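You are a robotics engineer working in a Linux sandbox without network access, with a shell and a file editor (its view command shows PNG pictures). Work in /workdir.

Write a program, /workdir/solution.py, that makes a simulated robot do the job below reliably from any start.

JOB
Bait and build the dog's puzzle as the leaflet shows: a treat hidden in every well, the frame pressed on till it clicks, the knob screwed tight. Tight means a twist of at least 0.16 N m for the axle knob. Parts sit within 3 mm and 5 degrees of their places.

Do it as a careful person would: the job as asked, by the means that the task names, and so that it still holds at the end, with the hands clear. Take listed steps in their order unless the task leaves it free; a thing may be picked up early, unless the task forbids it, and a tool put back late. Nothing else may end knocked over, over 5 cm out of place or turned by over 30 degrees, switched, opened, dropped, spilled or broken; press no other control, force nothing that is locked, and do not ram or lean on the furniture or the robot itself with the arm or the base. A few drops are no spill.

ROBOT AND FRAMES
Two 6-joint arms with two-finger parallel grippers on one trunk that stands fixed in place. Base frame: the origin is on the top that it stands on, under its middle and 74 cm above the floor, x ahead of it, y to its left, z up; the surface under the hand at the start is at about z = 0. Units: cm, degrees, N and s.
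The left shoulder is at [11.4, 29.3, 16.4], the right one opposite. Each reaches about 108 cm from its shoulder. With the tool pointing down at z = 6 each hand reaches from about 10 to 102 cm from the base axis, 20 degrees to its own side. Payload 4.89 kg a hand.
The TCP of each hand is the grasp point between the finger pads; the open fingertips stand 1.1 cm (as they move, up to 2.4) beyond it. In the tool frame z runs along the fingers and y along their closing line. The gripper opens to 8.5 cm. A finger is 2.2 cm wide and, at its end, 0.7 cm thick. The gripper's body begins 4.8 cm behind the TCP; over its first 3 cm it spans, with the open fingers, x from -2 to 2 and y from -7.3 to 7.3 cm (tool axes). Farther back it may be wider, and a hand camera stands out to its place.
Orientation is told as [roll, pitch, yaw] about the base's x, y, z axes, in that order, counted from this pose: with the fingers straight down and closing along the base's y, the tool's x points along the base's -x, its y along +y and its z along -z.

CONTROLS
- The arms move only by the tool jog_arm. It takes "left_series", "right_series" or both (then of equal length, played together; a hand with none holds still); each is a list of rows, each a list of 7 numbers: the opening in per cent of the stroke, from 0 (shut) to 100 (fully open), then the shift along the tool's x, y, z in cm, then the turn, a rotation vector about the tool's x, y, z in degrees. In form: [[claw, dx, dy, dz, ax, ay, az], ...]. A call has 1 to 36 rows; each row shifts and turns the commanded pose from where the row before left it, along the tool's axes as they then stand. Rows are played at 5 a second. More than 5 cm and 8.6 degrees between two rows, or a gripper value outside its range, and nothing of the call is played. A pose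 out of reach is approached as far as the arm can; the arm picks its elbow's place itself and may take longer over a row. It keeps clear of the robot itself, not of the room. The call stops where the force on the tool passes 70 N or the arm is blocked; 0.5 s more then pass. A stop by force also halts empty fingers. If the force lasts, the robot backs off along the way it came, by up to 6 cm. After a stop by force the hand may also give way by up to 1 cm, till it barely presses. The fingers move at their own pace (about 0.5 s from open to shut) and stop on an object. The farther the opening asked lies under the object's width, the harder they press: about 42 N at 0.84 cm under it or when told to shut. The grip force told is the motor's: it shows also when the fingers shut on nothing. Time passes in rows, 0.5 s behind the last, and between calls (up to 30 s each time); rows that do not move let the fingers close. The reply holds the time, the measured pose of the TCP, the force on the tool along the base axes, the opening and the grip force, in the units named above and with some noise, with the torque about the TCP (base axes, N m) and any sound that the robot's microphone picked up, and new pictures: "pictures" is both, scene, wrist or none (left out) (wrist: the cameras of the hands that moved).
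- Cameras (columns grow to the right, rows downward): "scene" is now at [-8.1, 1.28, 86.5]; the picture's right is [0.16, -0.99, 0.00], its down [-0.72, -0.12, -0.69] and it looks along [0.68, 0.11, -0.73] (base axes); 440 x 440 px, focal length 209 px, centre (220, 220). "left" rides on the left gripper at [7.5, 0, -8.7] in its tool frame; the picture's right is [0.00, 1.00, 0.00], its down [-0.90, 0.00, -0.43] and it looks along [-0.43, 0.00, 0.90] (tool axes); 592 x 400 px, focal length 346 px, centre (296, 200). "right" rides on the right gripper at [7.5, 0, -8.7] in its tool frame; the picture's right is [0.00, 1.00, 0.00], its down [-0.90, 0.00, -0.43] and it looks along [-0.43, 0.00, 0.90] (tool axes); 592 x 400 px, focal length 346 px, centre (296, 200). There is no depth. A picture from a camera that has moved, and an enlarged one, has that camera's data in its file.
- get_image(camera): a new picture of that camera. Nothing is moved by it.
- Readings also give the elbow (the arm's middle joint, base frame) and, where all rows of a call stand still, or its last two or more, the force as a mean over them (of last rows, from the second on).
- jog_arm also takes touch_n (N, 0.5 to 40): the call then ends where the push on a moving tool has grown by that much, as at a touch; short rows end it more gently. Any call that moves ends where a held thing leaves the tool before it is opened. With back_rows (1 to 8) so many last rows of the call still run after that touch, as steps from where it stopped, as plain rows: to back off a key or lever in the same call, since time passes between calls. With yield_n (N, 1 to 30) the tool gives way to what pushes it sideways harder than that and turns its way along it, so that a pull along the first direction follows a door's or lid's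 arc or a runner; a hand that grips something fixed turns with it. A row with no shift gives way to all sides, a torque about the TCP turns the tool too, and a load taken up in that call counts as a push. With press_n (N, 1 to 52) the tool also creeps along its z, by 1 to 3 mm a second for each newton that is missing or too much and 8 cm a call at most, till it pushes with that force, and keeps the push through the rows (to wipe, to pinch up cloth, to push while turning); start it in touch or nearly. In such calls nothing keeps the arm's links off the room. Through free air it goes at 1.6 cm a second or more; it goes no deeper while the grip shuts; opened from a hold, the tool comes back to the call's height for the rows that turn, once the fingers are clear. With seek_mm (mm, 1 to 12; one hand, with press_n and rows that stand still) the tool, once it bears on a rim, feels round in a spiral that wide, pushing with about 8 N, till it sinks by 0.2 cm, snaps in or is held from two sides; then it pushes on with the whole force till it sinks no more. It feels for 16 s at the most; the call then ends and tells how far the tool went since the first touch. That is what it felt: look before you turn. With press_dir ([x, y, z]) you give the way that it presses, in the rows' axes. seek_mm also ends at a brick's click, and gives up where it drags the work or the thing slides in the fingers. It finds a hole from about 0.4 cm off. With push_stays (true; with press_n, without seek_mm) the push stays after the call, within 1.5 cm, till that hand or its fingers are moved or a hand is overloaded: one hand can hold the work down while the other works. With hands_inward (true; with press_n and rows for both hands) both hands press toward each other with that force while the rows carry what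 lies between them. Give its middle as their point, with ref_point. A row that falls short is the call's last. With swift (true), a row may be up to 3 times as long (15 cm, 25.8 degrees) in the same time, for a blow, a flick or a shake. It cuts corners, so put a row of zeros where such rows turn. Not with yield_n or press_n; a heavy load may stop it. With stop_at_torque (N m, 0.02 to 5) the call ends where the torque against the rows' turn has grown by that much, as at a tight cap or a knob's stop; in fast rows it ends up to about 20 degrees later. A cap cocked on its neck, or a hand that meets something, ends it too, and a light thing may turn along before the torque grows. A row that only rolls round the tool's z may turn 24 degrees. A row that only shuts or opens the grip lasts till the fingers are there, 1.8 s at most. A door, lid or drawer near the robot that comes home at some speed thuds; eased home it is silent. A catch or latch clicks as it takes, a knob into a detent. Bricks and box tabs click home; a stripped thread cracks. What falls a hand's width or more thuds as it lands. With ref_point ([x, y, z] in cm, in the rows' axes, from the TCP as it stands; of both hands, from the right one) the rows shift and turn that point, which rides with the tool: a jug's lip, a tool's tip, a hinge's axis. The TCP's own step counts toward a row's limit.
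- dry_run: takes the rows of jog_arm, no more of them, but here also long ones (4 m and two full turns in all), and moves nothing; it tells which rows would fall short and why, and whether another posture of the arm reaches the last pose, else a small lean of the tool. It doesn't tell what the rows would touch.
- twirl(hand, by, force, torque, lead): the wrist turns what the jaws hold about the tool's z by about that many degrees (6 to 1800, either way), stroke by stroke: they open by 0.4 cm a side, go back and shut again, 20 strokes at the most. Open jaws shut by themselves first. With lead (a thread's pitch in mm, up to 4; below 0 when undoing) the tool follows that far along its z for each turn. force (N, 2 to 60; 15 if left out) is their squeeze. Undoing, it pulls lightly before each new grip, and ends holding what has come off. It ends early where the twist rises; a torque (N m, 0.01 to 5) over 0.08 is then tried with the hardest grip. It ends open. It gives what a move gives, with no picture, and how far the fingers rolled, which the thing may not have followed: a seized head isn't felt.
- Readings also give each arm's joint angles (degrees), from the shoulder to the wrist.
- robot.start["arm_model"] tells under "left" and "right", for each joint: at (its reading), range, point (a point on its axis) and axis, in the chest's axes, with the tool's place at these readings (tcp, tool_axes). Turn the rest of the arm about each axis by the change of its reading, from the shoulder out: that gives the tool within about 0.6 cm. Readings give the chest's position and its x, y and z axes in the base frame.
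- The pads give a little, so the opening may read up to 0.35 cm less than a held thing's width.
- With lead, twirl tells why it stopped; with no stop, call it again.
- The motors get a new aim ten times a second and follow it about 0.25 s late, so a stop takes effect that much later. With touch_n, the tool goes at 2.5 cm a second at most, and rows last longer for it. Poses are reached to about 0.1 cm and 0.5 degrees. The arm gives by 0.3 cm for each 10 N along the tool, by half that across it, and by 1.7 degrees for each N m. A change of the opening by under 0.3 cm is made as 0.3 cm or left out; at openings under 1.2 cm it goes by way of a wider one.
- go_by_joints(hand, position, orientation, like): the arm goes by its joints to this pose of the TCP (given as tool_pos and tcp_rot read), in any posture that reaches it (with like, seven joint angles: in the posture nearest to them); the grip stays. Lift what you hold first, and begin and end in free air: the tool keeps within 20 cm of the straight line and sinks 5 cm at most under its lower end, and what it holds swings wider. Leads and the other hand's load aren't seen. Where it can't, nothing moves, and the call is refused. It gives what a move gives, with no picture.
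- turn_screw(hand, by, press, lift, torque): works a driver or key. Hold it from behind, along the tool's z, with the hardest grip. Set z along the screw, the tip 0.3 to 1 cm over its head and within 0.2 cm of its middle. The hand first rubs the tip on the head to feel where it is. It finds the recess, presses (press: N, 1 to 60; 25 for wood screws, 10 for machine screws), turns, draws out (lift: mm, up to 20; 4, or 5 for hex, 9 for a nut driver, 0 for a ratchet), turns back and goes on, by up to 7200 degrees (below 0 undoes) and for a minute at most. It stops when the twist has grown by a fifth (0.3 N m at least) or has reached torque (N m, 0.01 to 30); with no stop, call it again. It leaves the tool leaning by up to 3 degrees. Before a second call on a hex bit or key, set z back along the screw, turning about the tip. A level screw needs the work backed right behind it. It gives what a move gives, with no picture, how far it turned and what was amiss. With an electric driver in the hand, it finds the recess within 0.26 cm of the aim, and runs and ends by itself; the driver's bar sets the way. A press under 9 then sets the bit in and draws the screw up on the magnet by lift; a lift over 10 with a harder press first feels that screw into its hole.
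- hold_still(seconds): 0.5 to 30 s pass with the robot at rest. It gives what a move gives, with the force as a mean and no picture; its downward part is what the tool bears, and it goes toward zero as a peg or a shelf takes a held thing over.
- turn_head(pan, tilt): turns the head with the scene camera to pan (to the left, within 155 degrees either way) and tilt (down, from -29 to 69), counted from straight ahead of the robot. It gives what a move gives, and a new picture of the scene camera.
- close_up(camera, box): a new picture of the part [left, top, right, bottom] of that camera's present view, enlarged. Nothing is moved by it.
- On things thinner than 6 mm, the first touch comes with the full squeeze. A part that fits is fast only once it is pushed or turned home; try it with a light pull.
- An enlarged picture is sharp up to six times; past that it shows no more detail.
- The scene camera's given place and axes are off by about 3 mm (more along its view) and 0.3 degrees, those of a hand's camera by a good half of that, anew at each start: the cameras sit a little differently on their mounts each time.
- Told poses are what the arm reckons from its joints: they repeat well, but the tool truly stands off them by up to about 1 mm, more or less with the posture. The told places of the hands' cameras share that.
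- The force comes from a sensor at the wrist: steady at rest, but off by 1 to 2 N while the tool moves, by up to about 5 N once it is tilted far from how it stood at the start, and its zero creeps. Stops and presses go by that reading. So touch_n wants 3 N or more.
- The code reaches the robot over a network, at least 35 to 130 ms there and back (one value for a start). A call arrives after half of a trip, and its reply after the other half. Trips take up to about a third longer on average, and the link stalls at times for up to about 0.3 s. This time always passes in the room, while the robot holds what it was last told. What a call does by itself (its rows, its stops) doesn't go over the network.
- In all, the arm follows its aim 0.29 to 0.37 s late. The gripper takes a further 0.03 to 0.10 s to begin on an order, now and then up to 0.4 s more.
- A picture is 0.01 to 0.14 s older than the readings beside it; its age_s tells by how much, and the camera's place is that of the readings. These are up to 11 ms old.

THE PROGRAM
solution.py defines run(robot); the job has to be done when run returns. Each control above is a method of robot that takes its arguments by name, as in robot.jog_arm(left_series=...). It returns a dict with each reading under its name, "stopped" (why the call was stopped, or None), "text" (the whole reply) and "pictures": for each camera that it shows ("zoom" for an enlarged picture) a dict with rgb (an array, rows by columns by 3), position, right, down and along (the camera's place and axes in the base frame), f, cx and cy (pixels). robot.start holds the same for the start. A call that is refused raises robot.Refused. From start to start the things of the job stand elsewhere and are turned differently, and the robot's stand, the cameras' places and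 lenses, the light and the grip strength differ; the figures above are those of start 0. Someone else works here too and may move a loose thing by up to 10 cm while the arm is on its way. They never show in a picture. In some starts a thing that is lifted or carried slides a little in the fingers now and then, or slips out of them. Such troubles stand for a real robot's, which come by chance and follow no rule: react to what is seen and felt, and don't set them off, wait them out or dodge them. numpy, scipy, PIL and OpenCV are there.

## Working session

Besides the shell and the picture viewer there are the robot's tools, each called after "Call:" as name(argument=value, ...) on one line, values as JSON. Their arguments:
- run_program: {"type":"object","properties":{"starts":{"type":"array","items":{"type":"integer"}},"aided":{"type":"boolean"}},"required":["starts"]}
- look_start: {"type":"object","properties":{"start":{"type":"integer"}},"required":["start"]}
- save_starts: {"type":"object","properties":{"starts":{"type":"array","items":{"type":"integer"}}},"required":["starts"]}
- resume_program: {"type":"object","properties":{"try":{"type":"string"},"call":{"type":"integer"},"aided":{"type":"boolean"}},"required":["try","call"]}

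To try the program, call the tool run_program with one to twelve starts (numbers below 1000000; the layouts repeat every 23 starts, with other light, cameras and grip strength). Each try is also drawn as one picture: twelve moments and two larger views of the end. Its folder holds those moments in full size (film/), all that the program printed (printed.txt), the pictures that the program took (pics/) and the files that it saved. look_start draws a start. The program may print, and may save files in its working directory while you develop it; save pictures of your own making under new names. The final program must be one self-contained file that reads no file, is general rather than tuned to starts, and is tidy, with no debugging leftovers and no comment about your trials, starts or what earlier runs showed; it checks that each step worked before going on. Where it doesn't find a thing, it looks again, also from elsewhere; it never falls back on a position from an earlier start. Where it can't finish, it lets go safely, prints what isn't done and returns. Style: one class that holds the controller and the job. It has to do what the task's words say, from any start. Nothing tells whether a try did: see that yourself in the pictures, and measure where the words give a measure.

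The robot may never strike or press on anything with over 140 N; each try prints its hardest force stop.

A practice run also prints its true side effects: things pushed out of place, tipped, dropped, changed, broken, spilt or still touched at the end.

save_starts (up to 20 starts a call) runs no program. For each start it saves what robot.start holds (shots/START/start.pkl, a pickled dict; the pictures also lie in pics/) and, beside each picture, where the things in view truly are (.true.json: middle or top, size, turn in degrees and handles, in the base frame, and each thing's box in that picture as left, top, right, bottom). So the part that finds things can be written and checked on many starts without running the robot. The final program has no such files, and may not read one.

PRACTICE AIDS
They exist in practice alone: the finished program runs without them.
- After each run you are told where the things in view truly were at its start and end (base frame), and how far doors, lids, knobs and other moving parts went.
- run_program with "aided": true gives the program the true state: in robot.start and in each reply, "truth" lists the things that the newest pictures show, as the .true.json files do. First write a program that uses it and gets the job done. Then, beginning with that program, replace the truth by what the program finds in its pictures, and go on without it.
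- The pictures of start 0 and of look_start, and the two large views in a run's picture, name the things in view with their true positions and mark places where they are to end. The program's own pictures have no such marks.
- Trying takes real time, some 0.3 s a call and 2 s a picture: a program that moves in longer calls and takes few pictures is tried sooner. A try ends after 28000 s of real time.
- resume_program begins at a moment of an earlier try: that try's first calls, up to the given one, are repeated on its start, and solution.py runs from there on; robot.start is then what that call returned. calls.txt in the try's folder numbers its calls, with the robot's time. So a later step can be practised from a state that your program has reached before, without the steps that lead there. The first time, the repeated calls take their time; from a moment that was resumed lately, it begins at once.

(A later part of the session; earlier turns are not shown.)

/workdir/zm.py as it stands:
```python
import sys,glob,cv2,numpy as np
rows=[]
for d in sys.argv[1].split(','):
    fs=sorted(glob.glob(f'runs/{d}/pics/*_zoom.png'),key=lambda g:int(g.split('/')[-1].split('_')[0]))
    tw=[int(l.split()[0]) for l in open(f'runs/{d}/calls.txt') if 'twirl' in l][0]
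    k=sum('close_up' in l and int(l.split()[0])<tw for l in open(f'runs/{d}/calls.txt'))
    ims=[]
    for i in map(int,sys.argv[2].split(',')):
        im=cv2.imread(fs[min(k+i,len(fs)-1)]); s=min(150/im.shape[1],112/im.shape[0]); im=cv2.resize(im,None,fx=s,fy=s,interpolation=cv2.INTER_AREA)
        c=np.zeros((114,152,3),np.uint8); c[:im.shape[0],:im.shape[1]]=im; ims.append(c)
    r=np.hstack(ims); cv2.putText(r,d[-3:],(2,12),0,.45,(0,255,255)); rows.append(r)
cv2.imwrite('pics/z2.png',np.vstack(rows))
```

Call:
run_program(starts=[412,413,414,415,416,417,418,419,420,421,422,423])

```text
start 412: the program ran to its end; ended at 1512 s after 1065 calls; force stops 0; side effects: none; picture: runs/032_start412/film.png
truly, at the start (base frame, cm): swivel cup middle [45.9, -35.6, 1.9], turned -11.0 degrees; swivel cup middle [60.8, -37.4, 1.0], turned 87.0 degrees; swivel lid middle [43.8, -14.5, 1.5], turned 90.0 degrees; spacer ring middle [36.8, -28.1, 1.4], turned -108.0 degrees; lock pin middle [55.5, -15.5, 5.1], turned 90.0 degrees; puzzle slider middle [34.3, 35.6, 2.0], turned 98.0 degrees; puzzle slider middle [49.5, 41.5, 2.4], turned 90.0 degrees; hiding cone middle [41.0, 29.0, 3.3], turned 90.0 degrees; hiding cone middle [49.0, 32.2, 3.3], turned 52.0 degrees; round dog treat middle [68.3, 8.1, 1.6], turned 82.0 degrees; round dog treat middle [50.9, 48.4, 1.6], turned -37.0 degrees; round dog treat middle [57.8, 46.0, 1.6], turned 90.0 degrees; round dog treat middle [57.9, 28.7, 1.6], turned 64.0 degrees; round dog treat middle [63.8, 34.3, 1.6], turned 90.0 degrees; round dog treat middle [64.4, 40.3, 1.6], turned 90.0 degrees; round dog treat middle [66.5, 49.2, 1.6], turned -85.0 degrees
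truly, at the end (base frame, cm): swivel cup middle [48.4, -1.0, 4.2], turned 90.0 degrees; swivel cup middle [48.4, -1.1, 6.2], turned 89.0 degrees; swivel lid middle [48.4, -1.1, 7.7], turned 89.0 degrees; spacer ring middle [44.6, -1.0, 8.6], turned -114.0 degrees; lock pin middle [48.1, -1.0, 6.3], turned 89.0 degrees; puzzle slider middle [44.9, 8.0, 4.6], turned -90.0 degrees; puzzle slider middle [54.9, 7.9, 4.6], turned 90.0 degrees; hiding cone middle [55.7, 16.2, 4.8], turned 74.0 degrees; hiding cone middle [50.0, 18.7, 4.8], turned 38.0 degrees; hiding cone middle [44.1, 16.2, 4.8], turned 125.0 degrees; round dog treat middle [51.4, -1.1, 6.4], turned -132.0 degrees; axle knob middle [44.6, -1.0, 10.2], turned 114.0 degrees; slider frame middle [49.9, 8.0, 4.4], turned 90.0 degrees; dog puzzle leaflet middle [22.6, 0.1, 13.3], turned 84.0 degrees; dog puzzle base middle [49.9, 8.0, 5.7], turned 90.0 degrees
Trying again: the slider is askew in the fingers.
Trying again: the cone is askew in the fingers.
Trying again: the orange cup is askew in the fingers.
Trying again: the yellow cup lies badly in the fingers.

start 413: the program ran to its end; ended at 1288 s after 942 calls; force stops 0; side effects: none; picture: runs/032_start413/film.png
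truly, at the start (base frame, cm): swivel cup middle [43.8, -30.5, 2.0], turned 90.0 degrees; swivel cup middle [43.8, -22.5, 2.0], turned 90.0 degrees; swivel lid middle [41.5, -16.3, 1.5], turned 90.0 degrees; spacer ring middle [57.4, -37.3, 0.4], turned 6.0 degrees; lock pin middle [55.5, -15.5, 5.1], turned 90.0 degrees; puzzle slider middle [42.6, 46.6, 2.4], turned -104.0 degrees; puzzle slider middle [50.5, 38.5, 2.4], turned -67.0 degrees; hiding cone middle [33.1, 33.2, 2.3], turned -22.0 degrees; hiding cone middle [41.0, 37.2, 3.3], turned 90.0 degrees; hiding cone middle [33.5, 47.1, 2.7], turned -99.0 degrees; round dog treat middle [65.1, 27.4, 1.6], turned 84.0 degrees; round dog treat middle [51.2, 31.9, 1.6], turned 106.0 degrees; round dog treat middle [57.2, 40.0, 1.6], turned 90.0 degrees; round dog treat middle [59.9, 48.7, 1.6], turned 12.0 degrees; round dog treat middle [70.6, 28.2, 1.2], turned -87.0 degrees; round dog treat middle [52.6, 49.3, 1.6], turned 1.0 degrees
truly, at the end (base frame, cm): swivel cup middle [48.5, -1.1, 4.2], turned 90.0 degrees; swivel cup middle [48.5, -1.1, 6.2], turned 89.0 degrees; swivel lid middle [48.5, -1.1, 7.7], turned 89.0 degrees; spacer ring middle [44.8, -1.0, 8.6], turned 78.0 degrees; lock pin middle [48.2, -1.1, 6.3], turned 90.0 degrees; puzzle slider middle [54.9, 8.0, 4.6], turned -90.0 degrees; puzzle slider middle [45.0, 7.9, 4.6], turned -90.0 degrees; hiding cone middle [55.8, 16.2, 4.8], turned -51.0 degrees; hiding cone middle [50.0, 18.8, 4.8], turned 60.0 degrees; hiding cone middle [44.2, 16.1, 4.8], turned -118.0 degrees; round dog treat middle [51.5, -1.1, 6.4], turned -155.0 degrees; axle knob middle [44.8, -1.0, 10.2], turned 158.0 degrees; slider frame middle [50.0, 8.0, 4.4],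 turned 90.0 degrees; dog puzzle leaflet middle [18.7, 0.1, 13.3], turned 96.0 degrees; dog puzzle base middle [50.0, 8.0, 5.7], turned 90.0 degrees
Trying again: the cone is askew in the fingers.

start 414: the program ran to its end; ended at 1424 s after 1003 calls; force stops 0; side effects: none; picture: runs/032_start414/film.png
truly, at the start (base frame, cm): swivel cup middle [43.8, -30.5, 2.0], turned 90.0 degrees; swivel cup middle [43.8, -22.5, 2.0], turned 90.0 degrees; swivel lid middle [40.9, -16.1, 1.5], turned -87.0 degrees; spacer ring middle [60.1, -35.6, 1.1], turned -61.0 degrees; lock pin middle [55.5, -15.5, 5.1], turned 90.0 degrees; puzzle slider middle [50.4, 34.8, 2.4], turned -125.0 degrees; puzzle slider middle [49.5, 41.5, 2.4], turned 90.0 degrees; hiding cone middle [38.4, 29.0, 3.3], turned -175.0 degrees; hiding cone middle [42.2, 35.8, 3.3], turned 124.0 degrees; hiding cone middle [37.5, 49.3, 3.3], turned 175.0 degrees; round dog treat middle [57.8, 28.0, 1.6], turned 90.0 degrees; round dog treat middle [59.6, 48.0, 1.6], turned 103.0 degrees; round dog treat middle [52.4, 49.1, 1.6], turned -140.0 degrees; round dog treat middle [70.9, 41.3, 1.1], turned 7.0 degrees; round dog treat middle [63.8, 34.3, 1.6], turned 90.0 degrees; round dog treat middle [64.4, 40.3, 1.6], turned 90.0 degrees
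truly, at the end (base frame, cm): swivel cup middle [48.4, -1.0, 4.2], turned 89.0 degrees; swivel cup middle [48.4, -1.0, 6.2], turned 89.0 degrees; swivel lid middle [48.4, -1.0, 7.7], turned 90.0 degrees; spacer ring middle [44.7, -0.9, 8.6], turned 22.0 degrees; lock pin middle [48.1, -0.9, 6.3], turned 88.0 degrees; puzzle slider middle [44.9, 8.1, 4.6], turned -91.0 degrees; puzzle slider middle [54.9, 8.0, 4.6], turned 90.0 degrees; hiding cone middle [55.7, 16.3, 4.8], turned 170.0 degrees; hiding cone middle [50.0, 18.8, 4.8], turned 94.0 degrees; hiding cone middle [44.1, 16.3, 4.8], turned 114.0 degrees; round dog treat middle [51.3, -0.9, 6.4], turned -10.0 degrees; axle knob middle [44.6, -1.0, 10.2], turned -2.0 degrees; slider frame middle [49.9, 8.0, 4.4], turned 90.0 degrees; dog puzzle leaflet middle [22.5, 2.3, 13.3], turned 90.0 degrees; dog puzzle base middle [49.9, 8.0, 5.7], turned 90.0 degrees
Trying again: the lid has slipped from the fingers.
Trying again: the ring is askew in the fingers.

start 415: the program ran to its end; ended at 1515 s after 1078 calls; force stops 0; side effects: none; picture: runs/032_start415/film.png
truly, at the start (base frame, cm): swivel cup middle [42.1, -35.1, 2.0], turned -104.0 degrees; swivel cup middle [43.8, -27.5, 2.0], turned 90.0 degrees; swivel lid middle [45.7, -18.5, 1.5], turned 66.0 degrees; lock pin middle [55.5, -20.5, 5.1], turned 90.0 degrees; puzzle slider middle [49.7, 28.6, 2.4], turned -151.0 degrees; puzzle slider middle [36.8, 28.3, 2.4], turned 37.0 degrees; hiding cone middle [34.9, 8.9, 3.0], turned 95.0 degrees; hiding cone middle [37.6, 35.9, 3.3], turned -58.0 degrees; hiding cone middle [43.0, 43.8, 3.3], turned -169.0 degrees; round dog treat middle [49.2, 47.2, 1.3], turned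 180.0 degrees; round dog treat middle [57.5, 29.0, 1.6], turned 90.0 degrees; round dog treat middle [57.2, 35.0, 1.6], turned 90.0 degrees; round dog treat middle [35.1, 43.8, 1.1], turned 113.0 degrees; round dog treat middle [63.8, 29.3, 1.6], turned 90.0 degrees; round dog treat middle [69.8, 43.4, 1.6], turned -71.0 degrees; round dog treat middle [64.1, 41.3, 1.6], turned 90.0 degrees
truly, at the end (base frame, cm): swivel cup middle [48.3, -6.1, 4.2], turned 90.0 degrees; swivel cup middle [48.3, -6.1, 6.2], turned 90.0 degrees; swivel lid middle [48.3, -6.1, 7.7], turned 89.0 degrees; spacer ring middle [44.6, -6.1, 8.6], turned -179.0 degrees; lock pin middle [48.0, -6.1, 6.3], turned 105.0 degrees; puzzle slider middle [44.8, 2.9, 4.6], turned -90.0 degrees; puzzle slider middle [54.8, 2.9, 4.6], turned 90.0 degrees; hiding cone middle [55.7, 11.1, 4.8], turned 96.0 degrees; hiding cone middle [50.0, 13.7, 4.8], turned -88.0 degrees; hiding cone middle [44.1, 11.1, 4.8], turned 131.0 degrees; round dog treat middle [51.2, -6.0, 6.4], turned -115.0 degrees; axle knob middle [44.5, -6.0, 10.2], turned -63.0 degrees; slider frame middle [49.8, 2.9, 4.4], turned 90.0 degrees; dog puzzle leaflet middle [18.0, 10.1, 13.3], turned 89.0 degrees
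Trying again: the treat is askew in the fingers.
Trying again: the treat is askew in the fingers.
Trying again: the cone is askew in the fingers.
Trying again: the treat is askew in the fingers.
Trying again: the knob is askew in the fingers.

start 416: the program ran to its end; ended at 1320 s after 973 calls; force stops 0; side effects: none; picture: runs/032_start416/film.png
truly, at the start (base frame, cm): swivel cup middle [40.3, -42.1, 2.0], turned 81.0 degrees; swivel cup middle [43.8, -32.5, 2.0], turned 90.0 degrees; swivel lid middle [43.8, -24.5, 1.5], turned 90.0 degrees; spacer ring middle [55.7, -44.9, 1.4], turned -2.0 degrees; lock pin middle [55.5, -25.5, 5.1], turned 90.0 degrees; puzzle slider middle [49.5, 22.0, 2.4], turned 90.0 degrees; puzzle slider middle [42.4, 35.1, 2.4], turned 124.0 degrees; hiding cone middle [36.1, 11.5, 3.3], turned 135.0 degrees; hiding cone middle [37.5, 22.2, 3.3], turned 35.0 degrees; hiding cone middle [34.6, 37.4, 2.9], turned -94.0 degrees; round dog treat middle [57.8, 18.0, 1.6], turned 90.0 degrees; round dog treat middle [48.9, 30.5, 1.6], turned -19.0 degrees; round dog treat middle [50.8, 37.0, 1.6], turned -60.0 degrees; round dog treat middle [57.8, 36.0, 1.6], turned 90.0 degrees; round dog treat middle [70.3, 41.9, 1.1], turned 15.0 degrees; round dog treat middle [64.4, 30.3, 1.6], turned 90.0 degrees
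truly, at the end (base frame, cm): swivel cup middle [48.3, -11.0, 4.2], turned 90.0 degrees; swivel cup middle [48.3, -11.0, 6.2], turned 89.0 degrees; swivel lid middle [48.3, -11.1, 7.7], turned 89.0 degrees; spacer ring middle [44.5, -11.0, 8.6], turned 23.0 degrees; lock pin middle [48.0, -11.0, 6.3], turned 90.0 degrees; puzzle slider middle [44.8, -2.0, 4.6], turned 89.0 degrees; puzzle slider middle [54.8, -2.1, 4.6], turned 89.0 degrees; hiding cone middle [55.7, 6.2, 4.8], turned 135.0 degrees; hiding cone middle [49.9, 8.8, 4.8], turned 19.0 degrees; hiding cone middle [44.1, 6.2, 4.8], turned -140.0 degrees; round dog treat middle [51.2, -11.1, 6.4], turned -89.0 degrees; axle knob middle [44.5, -11.0, 10.2], turned -75.0 degrees; slider frame middle [49.8, -2.0, 4.4], turned -91.0 degrees; dog puzzle leaflet middle [19.3, 1.6, 13.3], turned 83.0 degrees
Trying again: the cone is askew in the fingers.
Trying again: the treat isn't where it was.

start 417: the program ran to its end; ended at 1898 s after 1338 calls; force stops 0; side effects: none; picture: runs/032_start417/film.png
truly, at the start (base frame, cm): swivel cup middle [46.8, -37.6, 1.5], turned 110.0 degrees; swivel cup middle [42.1, -22.3, 2.0], turned 105.0 degrees; swivel lid middle [43.8, -14.5, 1.5], turned 90.0 degrees; spacer ring middle [62.0, -34.4, 1.4], turned 87.0 degrees; lock pin middle [55.5, -15.5, 5.1], turned 90.0 degrees; puzzle slider middle [34.5, 34.9, 2.0], turned -175.0 degrees; puzzle slider middle [51.2, 47.6, 2.4], turned 81.0 degrees; hiding cone middle [34.7, 21.3, 2.9], turned 72.0 degrees; hiding cone middle [41.0, 37.2, 3.3], turned 90.0 degrees; hiding cone middle [42.5, 43.6, 3.3], turned -24.0 degrees; round dog treat middle [48.3, 29.8, 1.6], turned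 -86.0 degrees; round dog treat middle [51.5, 36.3, 1.6], turned 79.0 degrees; round dog treat middle [49.3, 41.9, 1.6], turned 117.0 degrees; round dog treat middle [57.8, 46.0, 1.6], turned 90.0 degrees; round dog treat middle [69.9, 29.4, 1.6], turned 4.0 degrees; round dog treat middle [63.8, 34.3, 1.6], turned 90.0 degrees
truly, at the end (base frame, cm): swivel cup middle [48.6, -1.1, 4.2], turned 89.0 degrees; swivel cup middle [48.6, -1.1, 6.2], turned 89.0 degrees; swivel lid middle [48.6, -1.1, 7.7], turned 89.0 degrees; spacer ring middle [44.8, -1.1, 8.6], turned 86.0 degrees; lock pin middle [48.3, -1.1, 6.3], turned 90.0 degrees; puzzle slider middle [45.0, 7.9, 4.6], turned 90.0 degrees; puzzle slider middle [54.9, 7.9, 4.6], turned 90.0 degrees; hiding cone middle [55.7, 16.2, 4.8], turned 58.0 degrees; hiding cone middle [50.0, 18.7, 4.8], turned 61.0 degrees; hiding cone middle [44.2, 16.2, 4.8], turned -69.0 degrees; round dog treat middle [51.7, -1.1, 6.4], turned -32.0 degrees; axle knob middle [44.8, -1.1, 10.2], turned 150.0 degrees; slider frame middle [50.0, 7.9, 4.4], turned 90.0 degrees; dog puzzle leaflet middle [20.4, 4.5, 13.3], turned 88.0 degrees; dog puzzle base middle [50.0, 7.9, 5.7], turned 90.0 degrees
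Trying again: the treat is askew in the fingers.
Trying again: the slider is askew in the fingers.
Trying again: the frame has slipped from the fingers.
Trying again: the cone is askew in the fingers.
Trying again: the orange cup isn't where it was.
Trying again: the orange cup has slipped from the fingers.
Trying again: the fingers have missed the orange cup.
Trying again: the orange cup is askew in the fingers.
Trying again: the orange cup is askew in the fingers.
Trying again: the orange cup is askew in the fingers.
Trying again: the orange cup is askew in the fingers.

start 418: the program ran to its end; ended at 1411 s after 982 calls; force stops 0; side effects: none; picture: runs/032_start418/film.png
truly, at the start (base frame, cm): swivel cup middle [46.8, -28.6, 2.0], turned -89.0 degrees; swivel cup middle [38.8, -17.5, 2.0], turned 90.0 degrees; swivel lid middle [38.8, -9.5, 1.5], turned 90.0 degrees; lock pin middle [50.5, -10.5, 5.1], turned 90.0 degrees; puzzle slider middle [28.8, 44.2, 2.0], turned -132.0 degrees; puzzle slider middle [44.5, 46.5, 2.4], turned 90.0 degrees; hiding cone middle [36.0, 34.0, 3.3], turned 90.0 degrees; hiding cone middle [41.7, 40.4, 3.3], turned -178.0 degrees; hiding cone middle [29.7, 52.6, 3.0], turned -151.0 degrees; round dog treat middle [48.0, 33.6, 1.6], turned -167.0 degrees; round dog treat middle [52.5, 39.0, 1.6], turned 90.0 degrees; round dog treat middle [43.5, 52.8, 1.6], turned -132.0 degrees; round dog treat middle [52.8, 51.0, 1.6], turned 90.0 degrees; round dog treat middle [58.1, 12.5, 1.6], turned -6.0 degrees; round dog treat middle [58.8, 39.3, 1.6], turned 90.0 degrees; round dog treat middle [47.2, 38.3, 1.6], turned 53.0 degrees
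truly, at the end (base frame, cm): swivel cup middle [43.4, 4.0, 4.2], turned 90.0 degrees; swivel cup middle [43.4, 4.0, 6.2], turned 90.0 degrees; swivel lid middle [43.4, 4.0, 7.7], turned 90.0 degrees; lock pin middle [43.1, 4.0, 6.3], turned 75.0 degrees; puzzle slider middle [49.9, 13.0, 4.6], turned -91.0 degrees; puzzle slider middle [39.9, 13.0, 4.6], turned 90.0 degrees; hiding cone middle [50.7, 21.2, 4.8], turned 61.0 degrees; hiding cone middle [45.0, 23.7, 4.8], turned 168.0 degrees; hiding cone middle [39.2, 21.1, 4.8], turned 176.0 degrees; round dog treat middle [46.5, 4.0, 6.4], turned -78.0 degrees; axle knob middle [39.7, 4.0, 10.2], turned -37.0 degrees; slider frame middle [44.9, 13.0, 4.4], turned 90.0 degrees; dog puzzle base middle [44.9, 13.0, 5.7], turned 90.0 degrees; dog puzzle leaflet middle [16.7, 0.9, 13.3], turned 92.0 degrees; baiting board middle [48.0, 13.0, 1.6], turned 90.0 degrees
Trying again: the slider is askew in the fingers.
Trying again: the cone is askew in the fingers.

start 419: the program ran to its end; ended at 1377 s after 1024 calls; force stops 0; side effects: none; picture: runs/032_start419/film.png
truly, at the start (base frame, cm): swivel cup middle [47.3, -32.7, 2.0], turned -140.0 degrees; swivel cup middle [43.8, -22.5, 2.0], turned 90.0 degrees; swivel lid middle [39.7, -15.2, 1.5], turned 80.0 degrees; spacer ring middle [60.1, -35.6, 1.1], turned 17.0 degrees; lock pin middle [55.5, -15.5, 5.1], turned 90.0 degrees; puzzle slider middle [51.1, 36.7, 2.4], turned -12.0 degrees; puzzle slider middle [49.0, 46.7, 2.4], turned -40.0 degrees; hiding cone middle [43.4, 31.4, 3.3], turned -123.0 degrees; hiding cone middle [39.1, 47.4, 3.3], turned -74.0 degrees; hiding cone middle [33.6, 35.3, 2.8], turned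 -161.0 degrees; round dog treat middle [60.4, 28.3, 1.6], turned -29.0 degrees; round dog treat middle [56.4, 48.6, 1.6], turned -128.0 degrees; round dog treat middle [57.2, 40.0, 1.6], turned 90.0 degrees; round dog treat middle [61.6, 48.5, 1.6], turned 156.0 degrees; round dog treat middle [51.8, 29.1, 1.6], turned -100.0 degrees; round dog treat middle [63.8, 34.3, 1.6], turned 90.0 degrees
truly, at the end (base frame, cm): swivel cup middle [48.4, -1.1, 4.2], turned 89.0 degrees; swivel cup middle [48.4, -1.1, 6.2], turned 89.0 degrees; swivel lid middle [48.4, -1.1, 7.7], turned 89.0 degrees; spacer ring middle [44.7, -1.0, 8.6], turned 112.0 degrees; lock pin middle [48.2, -1.1, 6.3], turned 75.0 degrees; puzzle slider middle [44.9, 7.9, 4.6], turned -90.0 degrees; puzzle slider middle [54.9, 7.9, 4.6], turned -90.0 degrees; hiding cone middle [55.7, 16.2, 4.8], turned -139.0 degrees; hiding cone middle [44.2, 16.1, 4.8], turned -118.0 degrees; hiding cone middle [50.0, 18.8, 4.8], turned 168.0 degrees; round dog treat middle [51.3, -1.1, 6.4], turned -178.0 degrees; axle knob middle [44.7, -1.0, 10.2], turned -74.0 degrees; slider frame middle [49.9, 7.9, 4.4], turned 90.0 degrees; dog puzzle leaflet middle [19.4, -0.2, 13.3], turned 89.0 degrees; dog puzzle base middle [49.9, 7.9, 5.7], turned 90.0 degrees
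Trying again: the treat is askew in the fingers.
Trying again: the cone is askew in the fingers.
Trying again: the ring is askew in the fingers.

start 420: the program ran to its end; ended at 1405 s after 962 calls; force stops 0; side effects: none; picture: runs/032_start420/film.png
truly, at the start (base frame, cm): swivel cup middle [38.6, -47.5, 1.7], turned -170.0 degrees; swivel cup middle [43.8, -32.5, 2.0], turned 90.0 degrees; swivel lid middle [43.8, -24.5, 1.5], turned 90.0 degrees; spacer ring middle [63.1, -44.0, 1.4], turned -103.0 degrees; lock pin middle [55.5, -25.5, 5.1], turned 90.0 degrees; puzzle slider middle [47.8, 22.0, 2.4], turned -161.0 degrees; puzzle slider middle [50.3, 29.8, 2.4], turned -124.0 degrees; hiding cone middle [41.0, 19.0, 3.3], turned 90.0 degrees; hiding cone middle [33.6, 27.5, 2.8], turned -127.0 degrees; hiding cone middle [37.5, 35.1, 3.3], turned -55.0 degrees; round dog treat middle [51.0, 15.7, 1.6], turned 48.0 degrees; round dog treat middle [48.0, 36.8, 1.6], turned 78.0 degrees; round dog treat middle [57.2, 30.0, 1.6], turned 90.0 degrees; round dog treat middle [59.0, 38.8, 1.6], turned -68.0 degrees; round dog treat middle [59.1, 17.9, 1.6], turned -28.0 degrees; round dog treat middle [63.8, 24.3, 1.6], turned 90.0 degrees
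truly, at the end (base frame, cm): swivel cup middle [48.4, -11.1, 4.2], turned 89.0 degrees; swivel cup middle [48.4, -11.1, 6.2], turned 88.0 degrees; swivel lid middle [48.4, -11.1, 7.7], turned 88.0 degrees; spacer ring middle [44.7, -11.0, 8.6], turned -90.0 degrees; lock pin middle [48.1, -11.1, 6.3], turned 93.0 degrees; puzzle slider middle [44.9, -2.1, 4.6], turned -90.0 degrees; puzzle slider middle [54.9, -2.1, 4.6], turned -90.0 degrees; hiding cone middle [55.7, 6.2, 4.8], turned 71.0 degrees; hiding cone middle [50.0, 8.8, 4.8], turned -158.0 degrees; hiding cone middle [44.2, 6.1, 4.8], turned -100.0 degrees; round dog treat middle [51.4, -11.1, 6.4], turned -4.0 degrees; axle knob middle [44.7, -11.0, 10.2], turned 125.0 degrees; slider frame middle [49.9, -2.1, 4.4], turned -90.0 degrees; dog puzzle leaflet middle [19.8, 3.4, 13.3], turned 88.0 degrees
Trying again: the orange cup is askew in the fingers.

start 421: the program ran to its end; ended at 1397 s after 975 calls; force stops 0; side effects: none; picture: runs/032_start421/film.png
truly, at the start (base frame, cm): swivel cup middle [43.8, -30.5, 2.0], turned 90.0 degrees; swivel cup middle [43.8, -22.5, 2.0], turned 90.0 degrees; swivel lid middle [43.8, -14.5, 1.5], turned 90.0 degrees; spacer ring middle [55.5, -23.0, 1.4], turned 90.0 degrees; lock pin middle [55.5, -15.5, 5.1], turned 90.0 degrees; puzzle slider middle [49.5, 32.0, 2.4], turned 90.0 degrees; puzzle slider middle [47.5, 44.3, 2.4], turned 1.0 degrees; hiding cone middle [31.8, 35.4, 2.3], turned 54.0 degrees; hiding cone middle [39.1, 35.6, 3.3], turned -168.0 degrees; hiding cone middle [33.6, 44.6, 2.8], turned -68.0 degrees; round dog treat middle [50.2, 52.2, 1.1], turned 176.0 degrees; round dog treat middle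 [51.5, 38.2, 1.6], turned -78.0 degrees; round dog treat middle [57.2, 40.0, 1.6], turned 90.0 degrees; round dog treat middle [68.8, 48.8, 1.6], turned 4.0 degrees; round dog treat middle [57.4, 28.9, 1.6], turned 150.0 degrees; round dog treat middle [45.9, 38.4, 1.6], turned 50.0 degrees
truly, at the end (base frame, cm): swivel cup middle [48.3, -1.0, 4.2], turned 89.0 degrees; swivel cup middle [48.3, -1.0, 6.2], turned 89.0 degrees; swivel lid middle [48.3, -1.1, 7.7], turned 89.0 degrees; spacer ring middle [44.6, -1.0, 8.6], turned 60.0 degrees; lock pin middle [48.0, -1.0, 6.3], turned 89.0 degrees; puzzle slider middle [44.9, 8.0, 4.6], turned 89.0 degrees; puzzle slider middle [54.8, 7.9, 4.6], turned -91.0 degrees; hiding cone middle [50.0, 18.8, 4.8], turned 22.0 degrees; hiding cone middle [55.8, 16.2, 4.8], turned 161.0 degrees; hiding cone middle [44.2, 16.3, 4.8], turned -84.0 degrees; round dog treat middle [51.3, -1.1, 6.4], turned -42.0 degrees; axle knob middle [44.5, -0.9, 10.2], turned -133.0 degrees; slider frame middle [49.9, 8.0, 4.4], turned 89.0 degrees; dog puzzle leaflet middle [17.3, 5.8, 13.3], turned 91.0 degrees; dog puzzle base middle [49.9, 8.0, 5.7], turned 89.0 degrees
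Trying again: the cone is askew in the fingers.
Trying again: the knob is askew in the fingers.

start 422: the program ran to its end; ended at 1451 s after 1015 calls; force stops 0; side effects: none; picture: runs/032_start422/film.png
truly, at the start (base frame, cm): swivel cup middle [39.8, -35.9, 1.9], turned 156.0 degrees; swivel cup middle [38.9, -22.8, 2.0], turned 106.0 degrees; swivel lid middle [43.8, -14.5, 1.5], turned 90.0 degrees; spacer ring middle [48.1, -25.3, 1.4], turned 4.0 degrees; lock pin middle [55.5, -15.5, 5.1], turned 90.0 degrees; puzzle slider middle [43.1, 49.4, 2.4], turned -173.0 degrees; puzzle slider middle [50.8, 41.7, 2.4], turned 2.0 degrees; hiding cone middle [40.4, 31.2, 3.3], turned -176.0 degrees; hiding cone middle [33.9, 41.5, 2.8], turned 4.0 degrees; hiding cone middle [55.0, 49.1, 3.3], turned 179.0 degrees; round dog treat middle [67.2, 27.7, 1.6], turned 6.0 degrees; round dog treat middle [51.8, 33.1, 1.6], turned 70.0 degrees; round dog treat middle [34.1, 49.1, 0.6], turned -172.0 degrees; round dog treat middle [41.3, 39.6, 1.6], turned -2.0 degrees; round dog treat middle [53.0, 27.8, 1.6], turned 85.0 degrees; round dog treat middle [63.8, 34.3, 1.6], turned 90.0 degrees
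truly, at the end (base frame, cm): swivel cup middle [48.4, -1.0, 4.2], turned 90.0 degrees; swivel cup middle [48.5, -1.0, 6.2], turned 89.0 degrees; swivel lid middle [48.5, -1.0, 7.7], turned 90.0 degrees; spacer ring middle [44.7, -1.0, 8.6], turned 3.0 degrees; lock pin middle [48.1, -1.0, 6.3], turned 75.0 degrees; puzzle slider middle [55.0, 8.0, 4.6], turned 90.0 degrees; puzzle slider middle [44.9, 8.0, 4.6], turned -90.0 degrees; hiding cone middle [55.7, 16.2, 4.8], turned 169.0 degrees; hiding cone middle [50.0, 18.8, 4.8], turned 3.0 degrees; hiding cone middle [44.1, 16.1, 4.8], turned 133.0 degrees; round dog treat middle [51.4, -1.0, 6.4], turned 140.0 degrees; axle knob middle [44.7, -1.0, 10.2], turned -18.0 degrees; slider frame middle [49.9, 8.0, 4.4], turned 90.0 degrees; dog puzzle leaflet middle [20.4, 9.6, 13.3], turned 90.0 degrees; dog puzzle base middle [49.9, 8.0, 5.7], turned 90.0 degrees
Trying again: the cone is askew in the fingers.
Trying again: the orange cup has slipped from the fingers.

start 423: the program ran to its end; ended at 1302 s after 943 calls; force stops 0; side effects: none; picture: runs/032_start423/film.png
truly, at the start (base frame, cm): swivel cup middle [46.8, -34.0, 2.0], turned 133.0 degrees; swivel cup middle [45.7, -22.2, 2.0], turned 75.0 degrees; swivel lid middle [43.8, -14.5, 1.5], turned 90.0 degrees; lock pin middle [55.5, -15.5, 5.1], turned 90.0 degrees; puzzle slider middle [51.1, 31.8, 2.4], turned -80.0 degrees; puzzle slider middle [49.5, 41.5, 2.4], turned 90.0 degrees; hiding cone middle [41.6, 30.2, 3.3], turned 98.0 degrees; hiding cone middle [36.1, 39.4, 3.3], turned 169.0 degrees; hiding cone middle [36.5, 47.0, 3.3], turned 92.0 degrees; round dog treat middle [48.8, 26.6, 1.6], turned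 -87.0 degrees; round dog treat middle [57.5, 34.0, 1.6], turned 90.0 degrees; round dog treat middle [56.4, 48.5, 1.6], turned 95.0 degrees; round dog treat middle [47.6, 47.8, 1.6], turned 24.0 degrees; round dog treat middle [66.1, 50.7, 1.6], turned 146.0 degrees; round dog treat middle [63.8, 34.3, 1.6], turned 90.0 degrees; round dog treat middle [64.4, 40.3, 1.6], turned 90.0 degrees
truly, at the end (base frame, cm): swivel cup middle [48.4, -1.0, 4.2], turned 89.0 degrees; swivel cup middle [48.5, -1.0, 6.2], turned 89.0 degrees; swivel lid middle [48.5, -1.0, 7.7], turned 90.0 degrees; spacer ring middle [44.7, -0.9, 8.6], turned -158.0 degrees; lock pin middle [48.2, -0.9, 6.3], turned 75.0 degrees; puzzle slider middle [45.0, 8.1, 4.6], turned -90.0 degrees; puzzle slider middle [54.9, 8.0, 4.6], turned 90.0 degrees; hiding cone middle [55.7, 16.3, 4.8], turned 83.0 degrees; hiding cone middle [50.0, 18.8, 4.8], turned 139.0 degrees; hiding cone middle [44.1, 16.3, 4.8], turned 47.0 degrees; round dog treat middle [51.4, -1.0, 6.4], turned 99.0 degrees; axle knob middle [44.7, -0.9, 10.2], turned -32.0 degrees; slider frame middle [49.9, 8.0, 4.4], turned 90.0 degrees; dog puzzle leaflet middle [19.2, -0.2, 13.3], turned 91.0 degrees; dog puzzle base middle [49.9, 8.0, 5.7], turned 90.0 degrees
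Trying again: the treat is askew in the fingers.
```

```bash
cd /workdir && md5sum solution.py && wc -l solution.py && python3 lint.py; python3 -c "import ast;ast.parse(open('solution.py').read());print('parses')"; grep -n "open(\|truth\|pickle\|np.save\|imwrite" solution.py; grep -n "^class \|^def " solution.py; python3 zm.py 032_start418,032_start417 -14,-13,-12,-9,-8,-5,-4,-1,0,4; ls -la pics/z2.png
```

```text
eabbe395261c40bea8b1aadc026cc5c6  solution.py
1631 solution.py
lines 1631 long []
unused def __init__
['                print(f"Trying again: {reason}.")', '                print(f"Stopped: {reason}. Not done: {left}.")']
parses
23:def shift(x=0.0, y=0.0, z=0.0):
29:def turn(x=0.0, y=0.0, z=0.0):
36:def inverse(pose):
40:def carry(pose, points):
44:def turned_about(pose, point, rotation):
48:def rotation_of(pose):
52:def swing(start, end):
59:def tilt_of(pose):
63:def yaw_of(pose):
67:def wrap(angle, period=360.0):
71:def apart(one, other):
76:def same_part(one, other, within=1.5):
80:def circle(radius, z, x=0.0, y=0.0, count=32):
85:def oblong(half_x, half_y, radius, z):
91:def lobes(radius, z):
95:def lathe(*profile, section=circle):
99:def prism(outline, height):
103:def swivel(z):
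108:def height_of(kind):
112:def flipped(kind):
117:def skin(corners):
242:class Unfinished(Exception):
246:class Setback(Unfinished):
250:class PuzzleBuilder:
1630:def run(robot):
-rw-r--r-- 1 agent agent 459554 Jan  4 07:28 pics/z2.png
```

View /workdir/pics/z2.png

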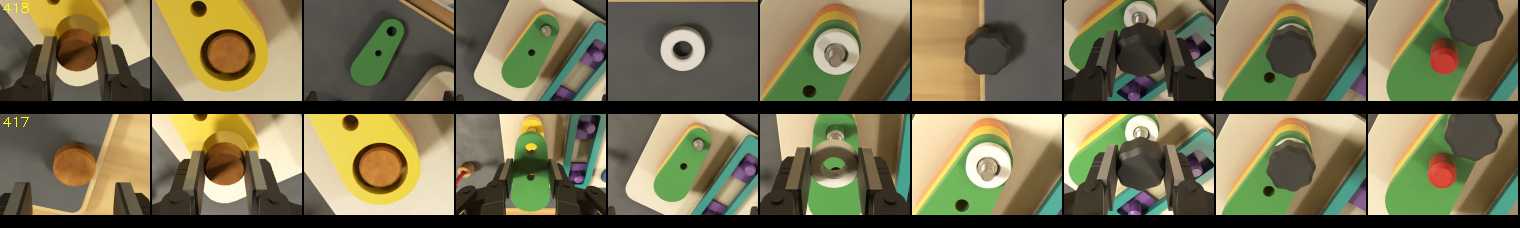

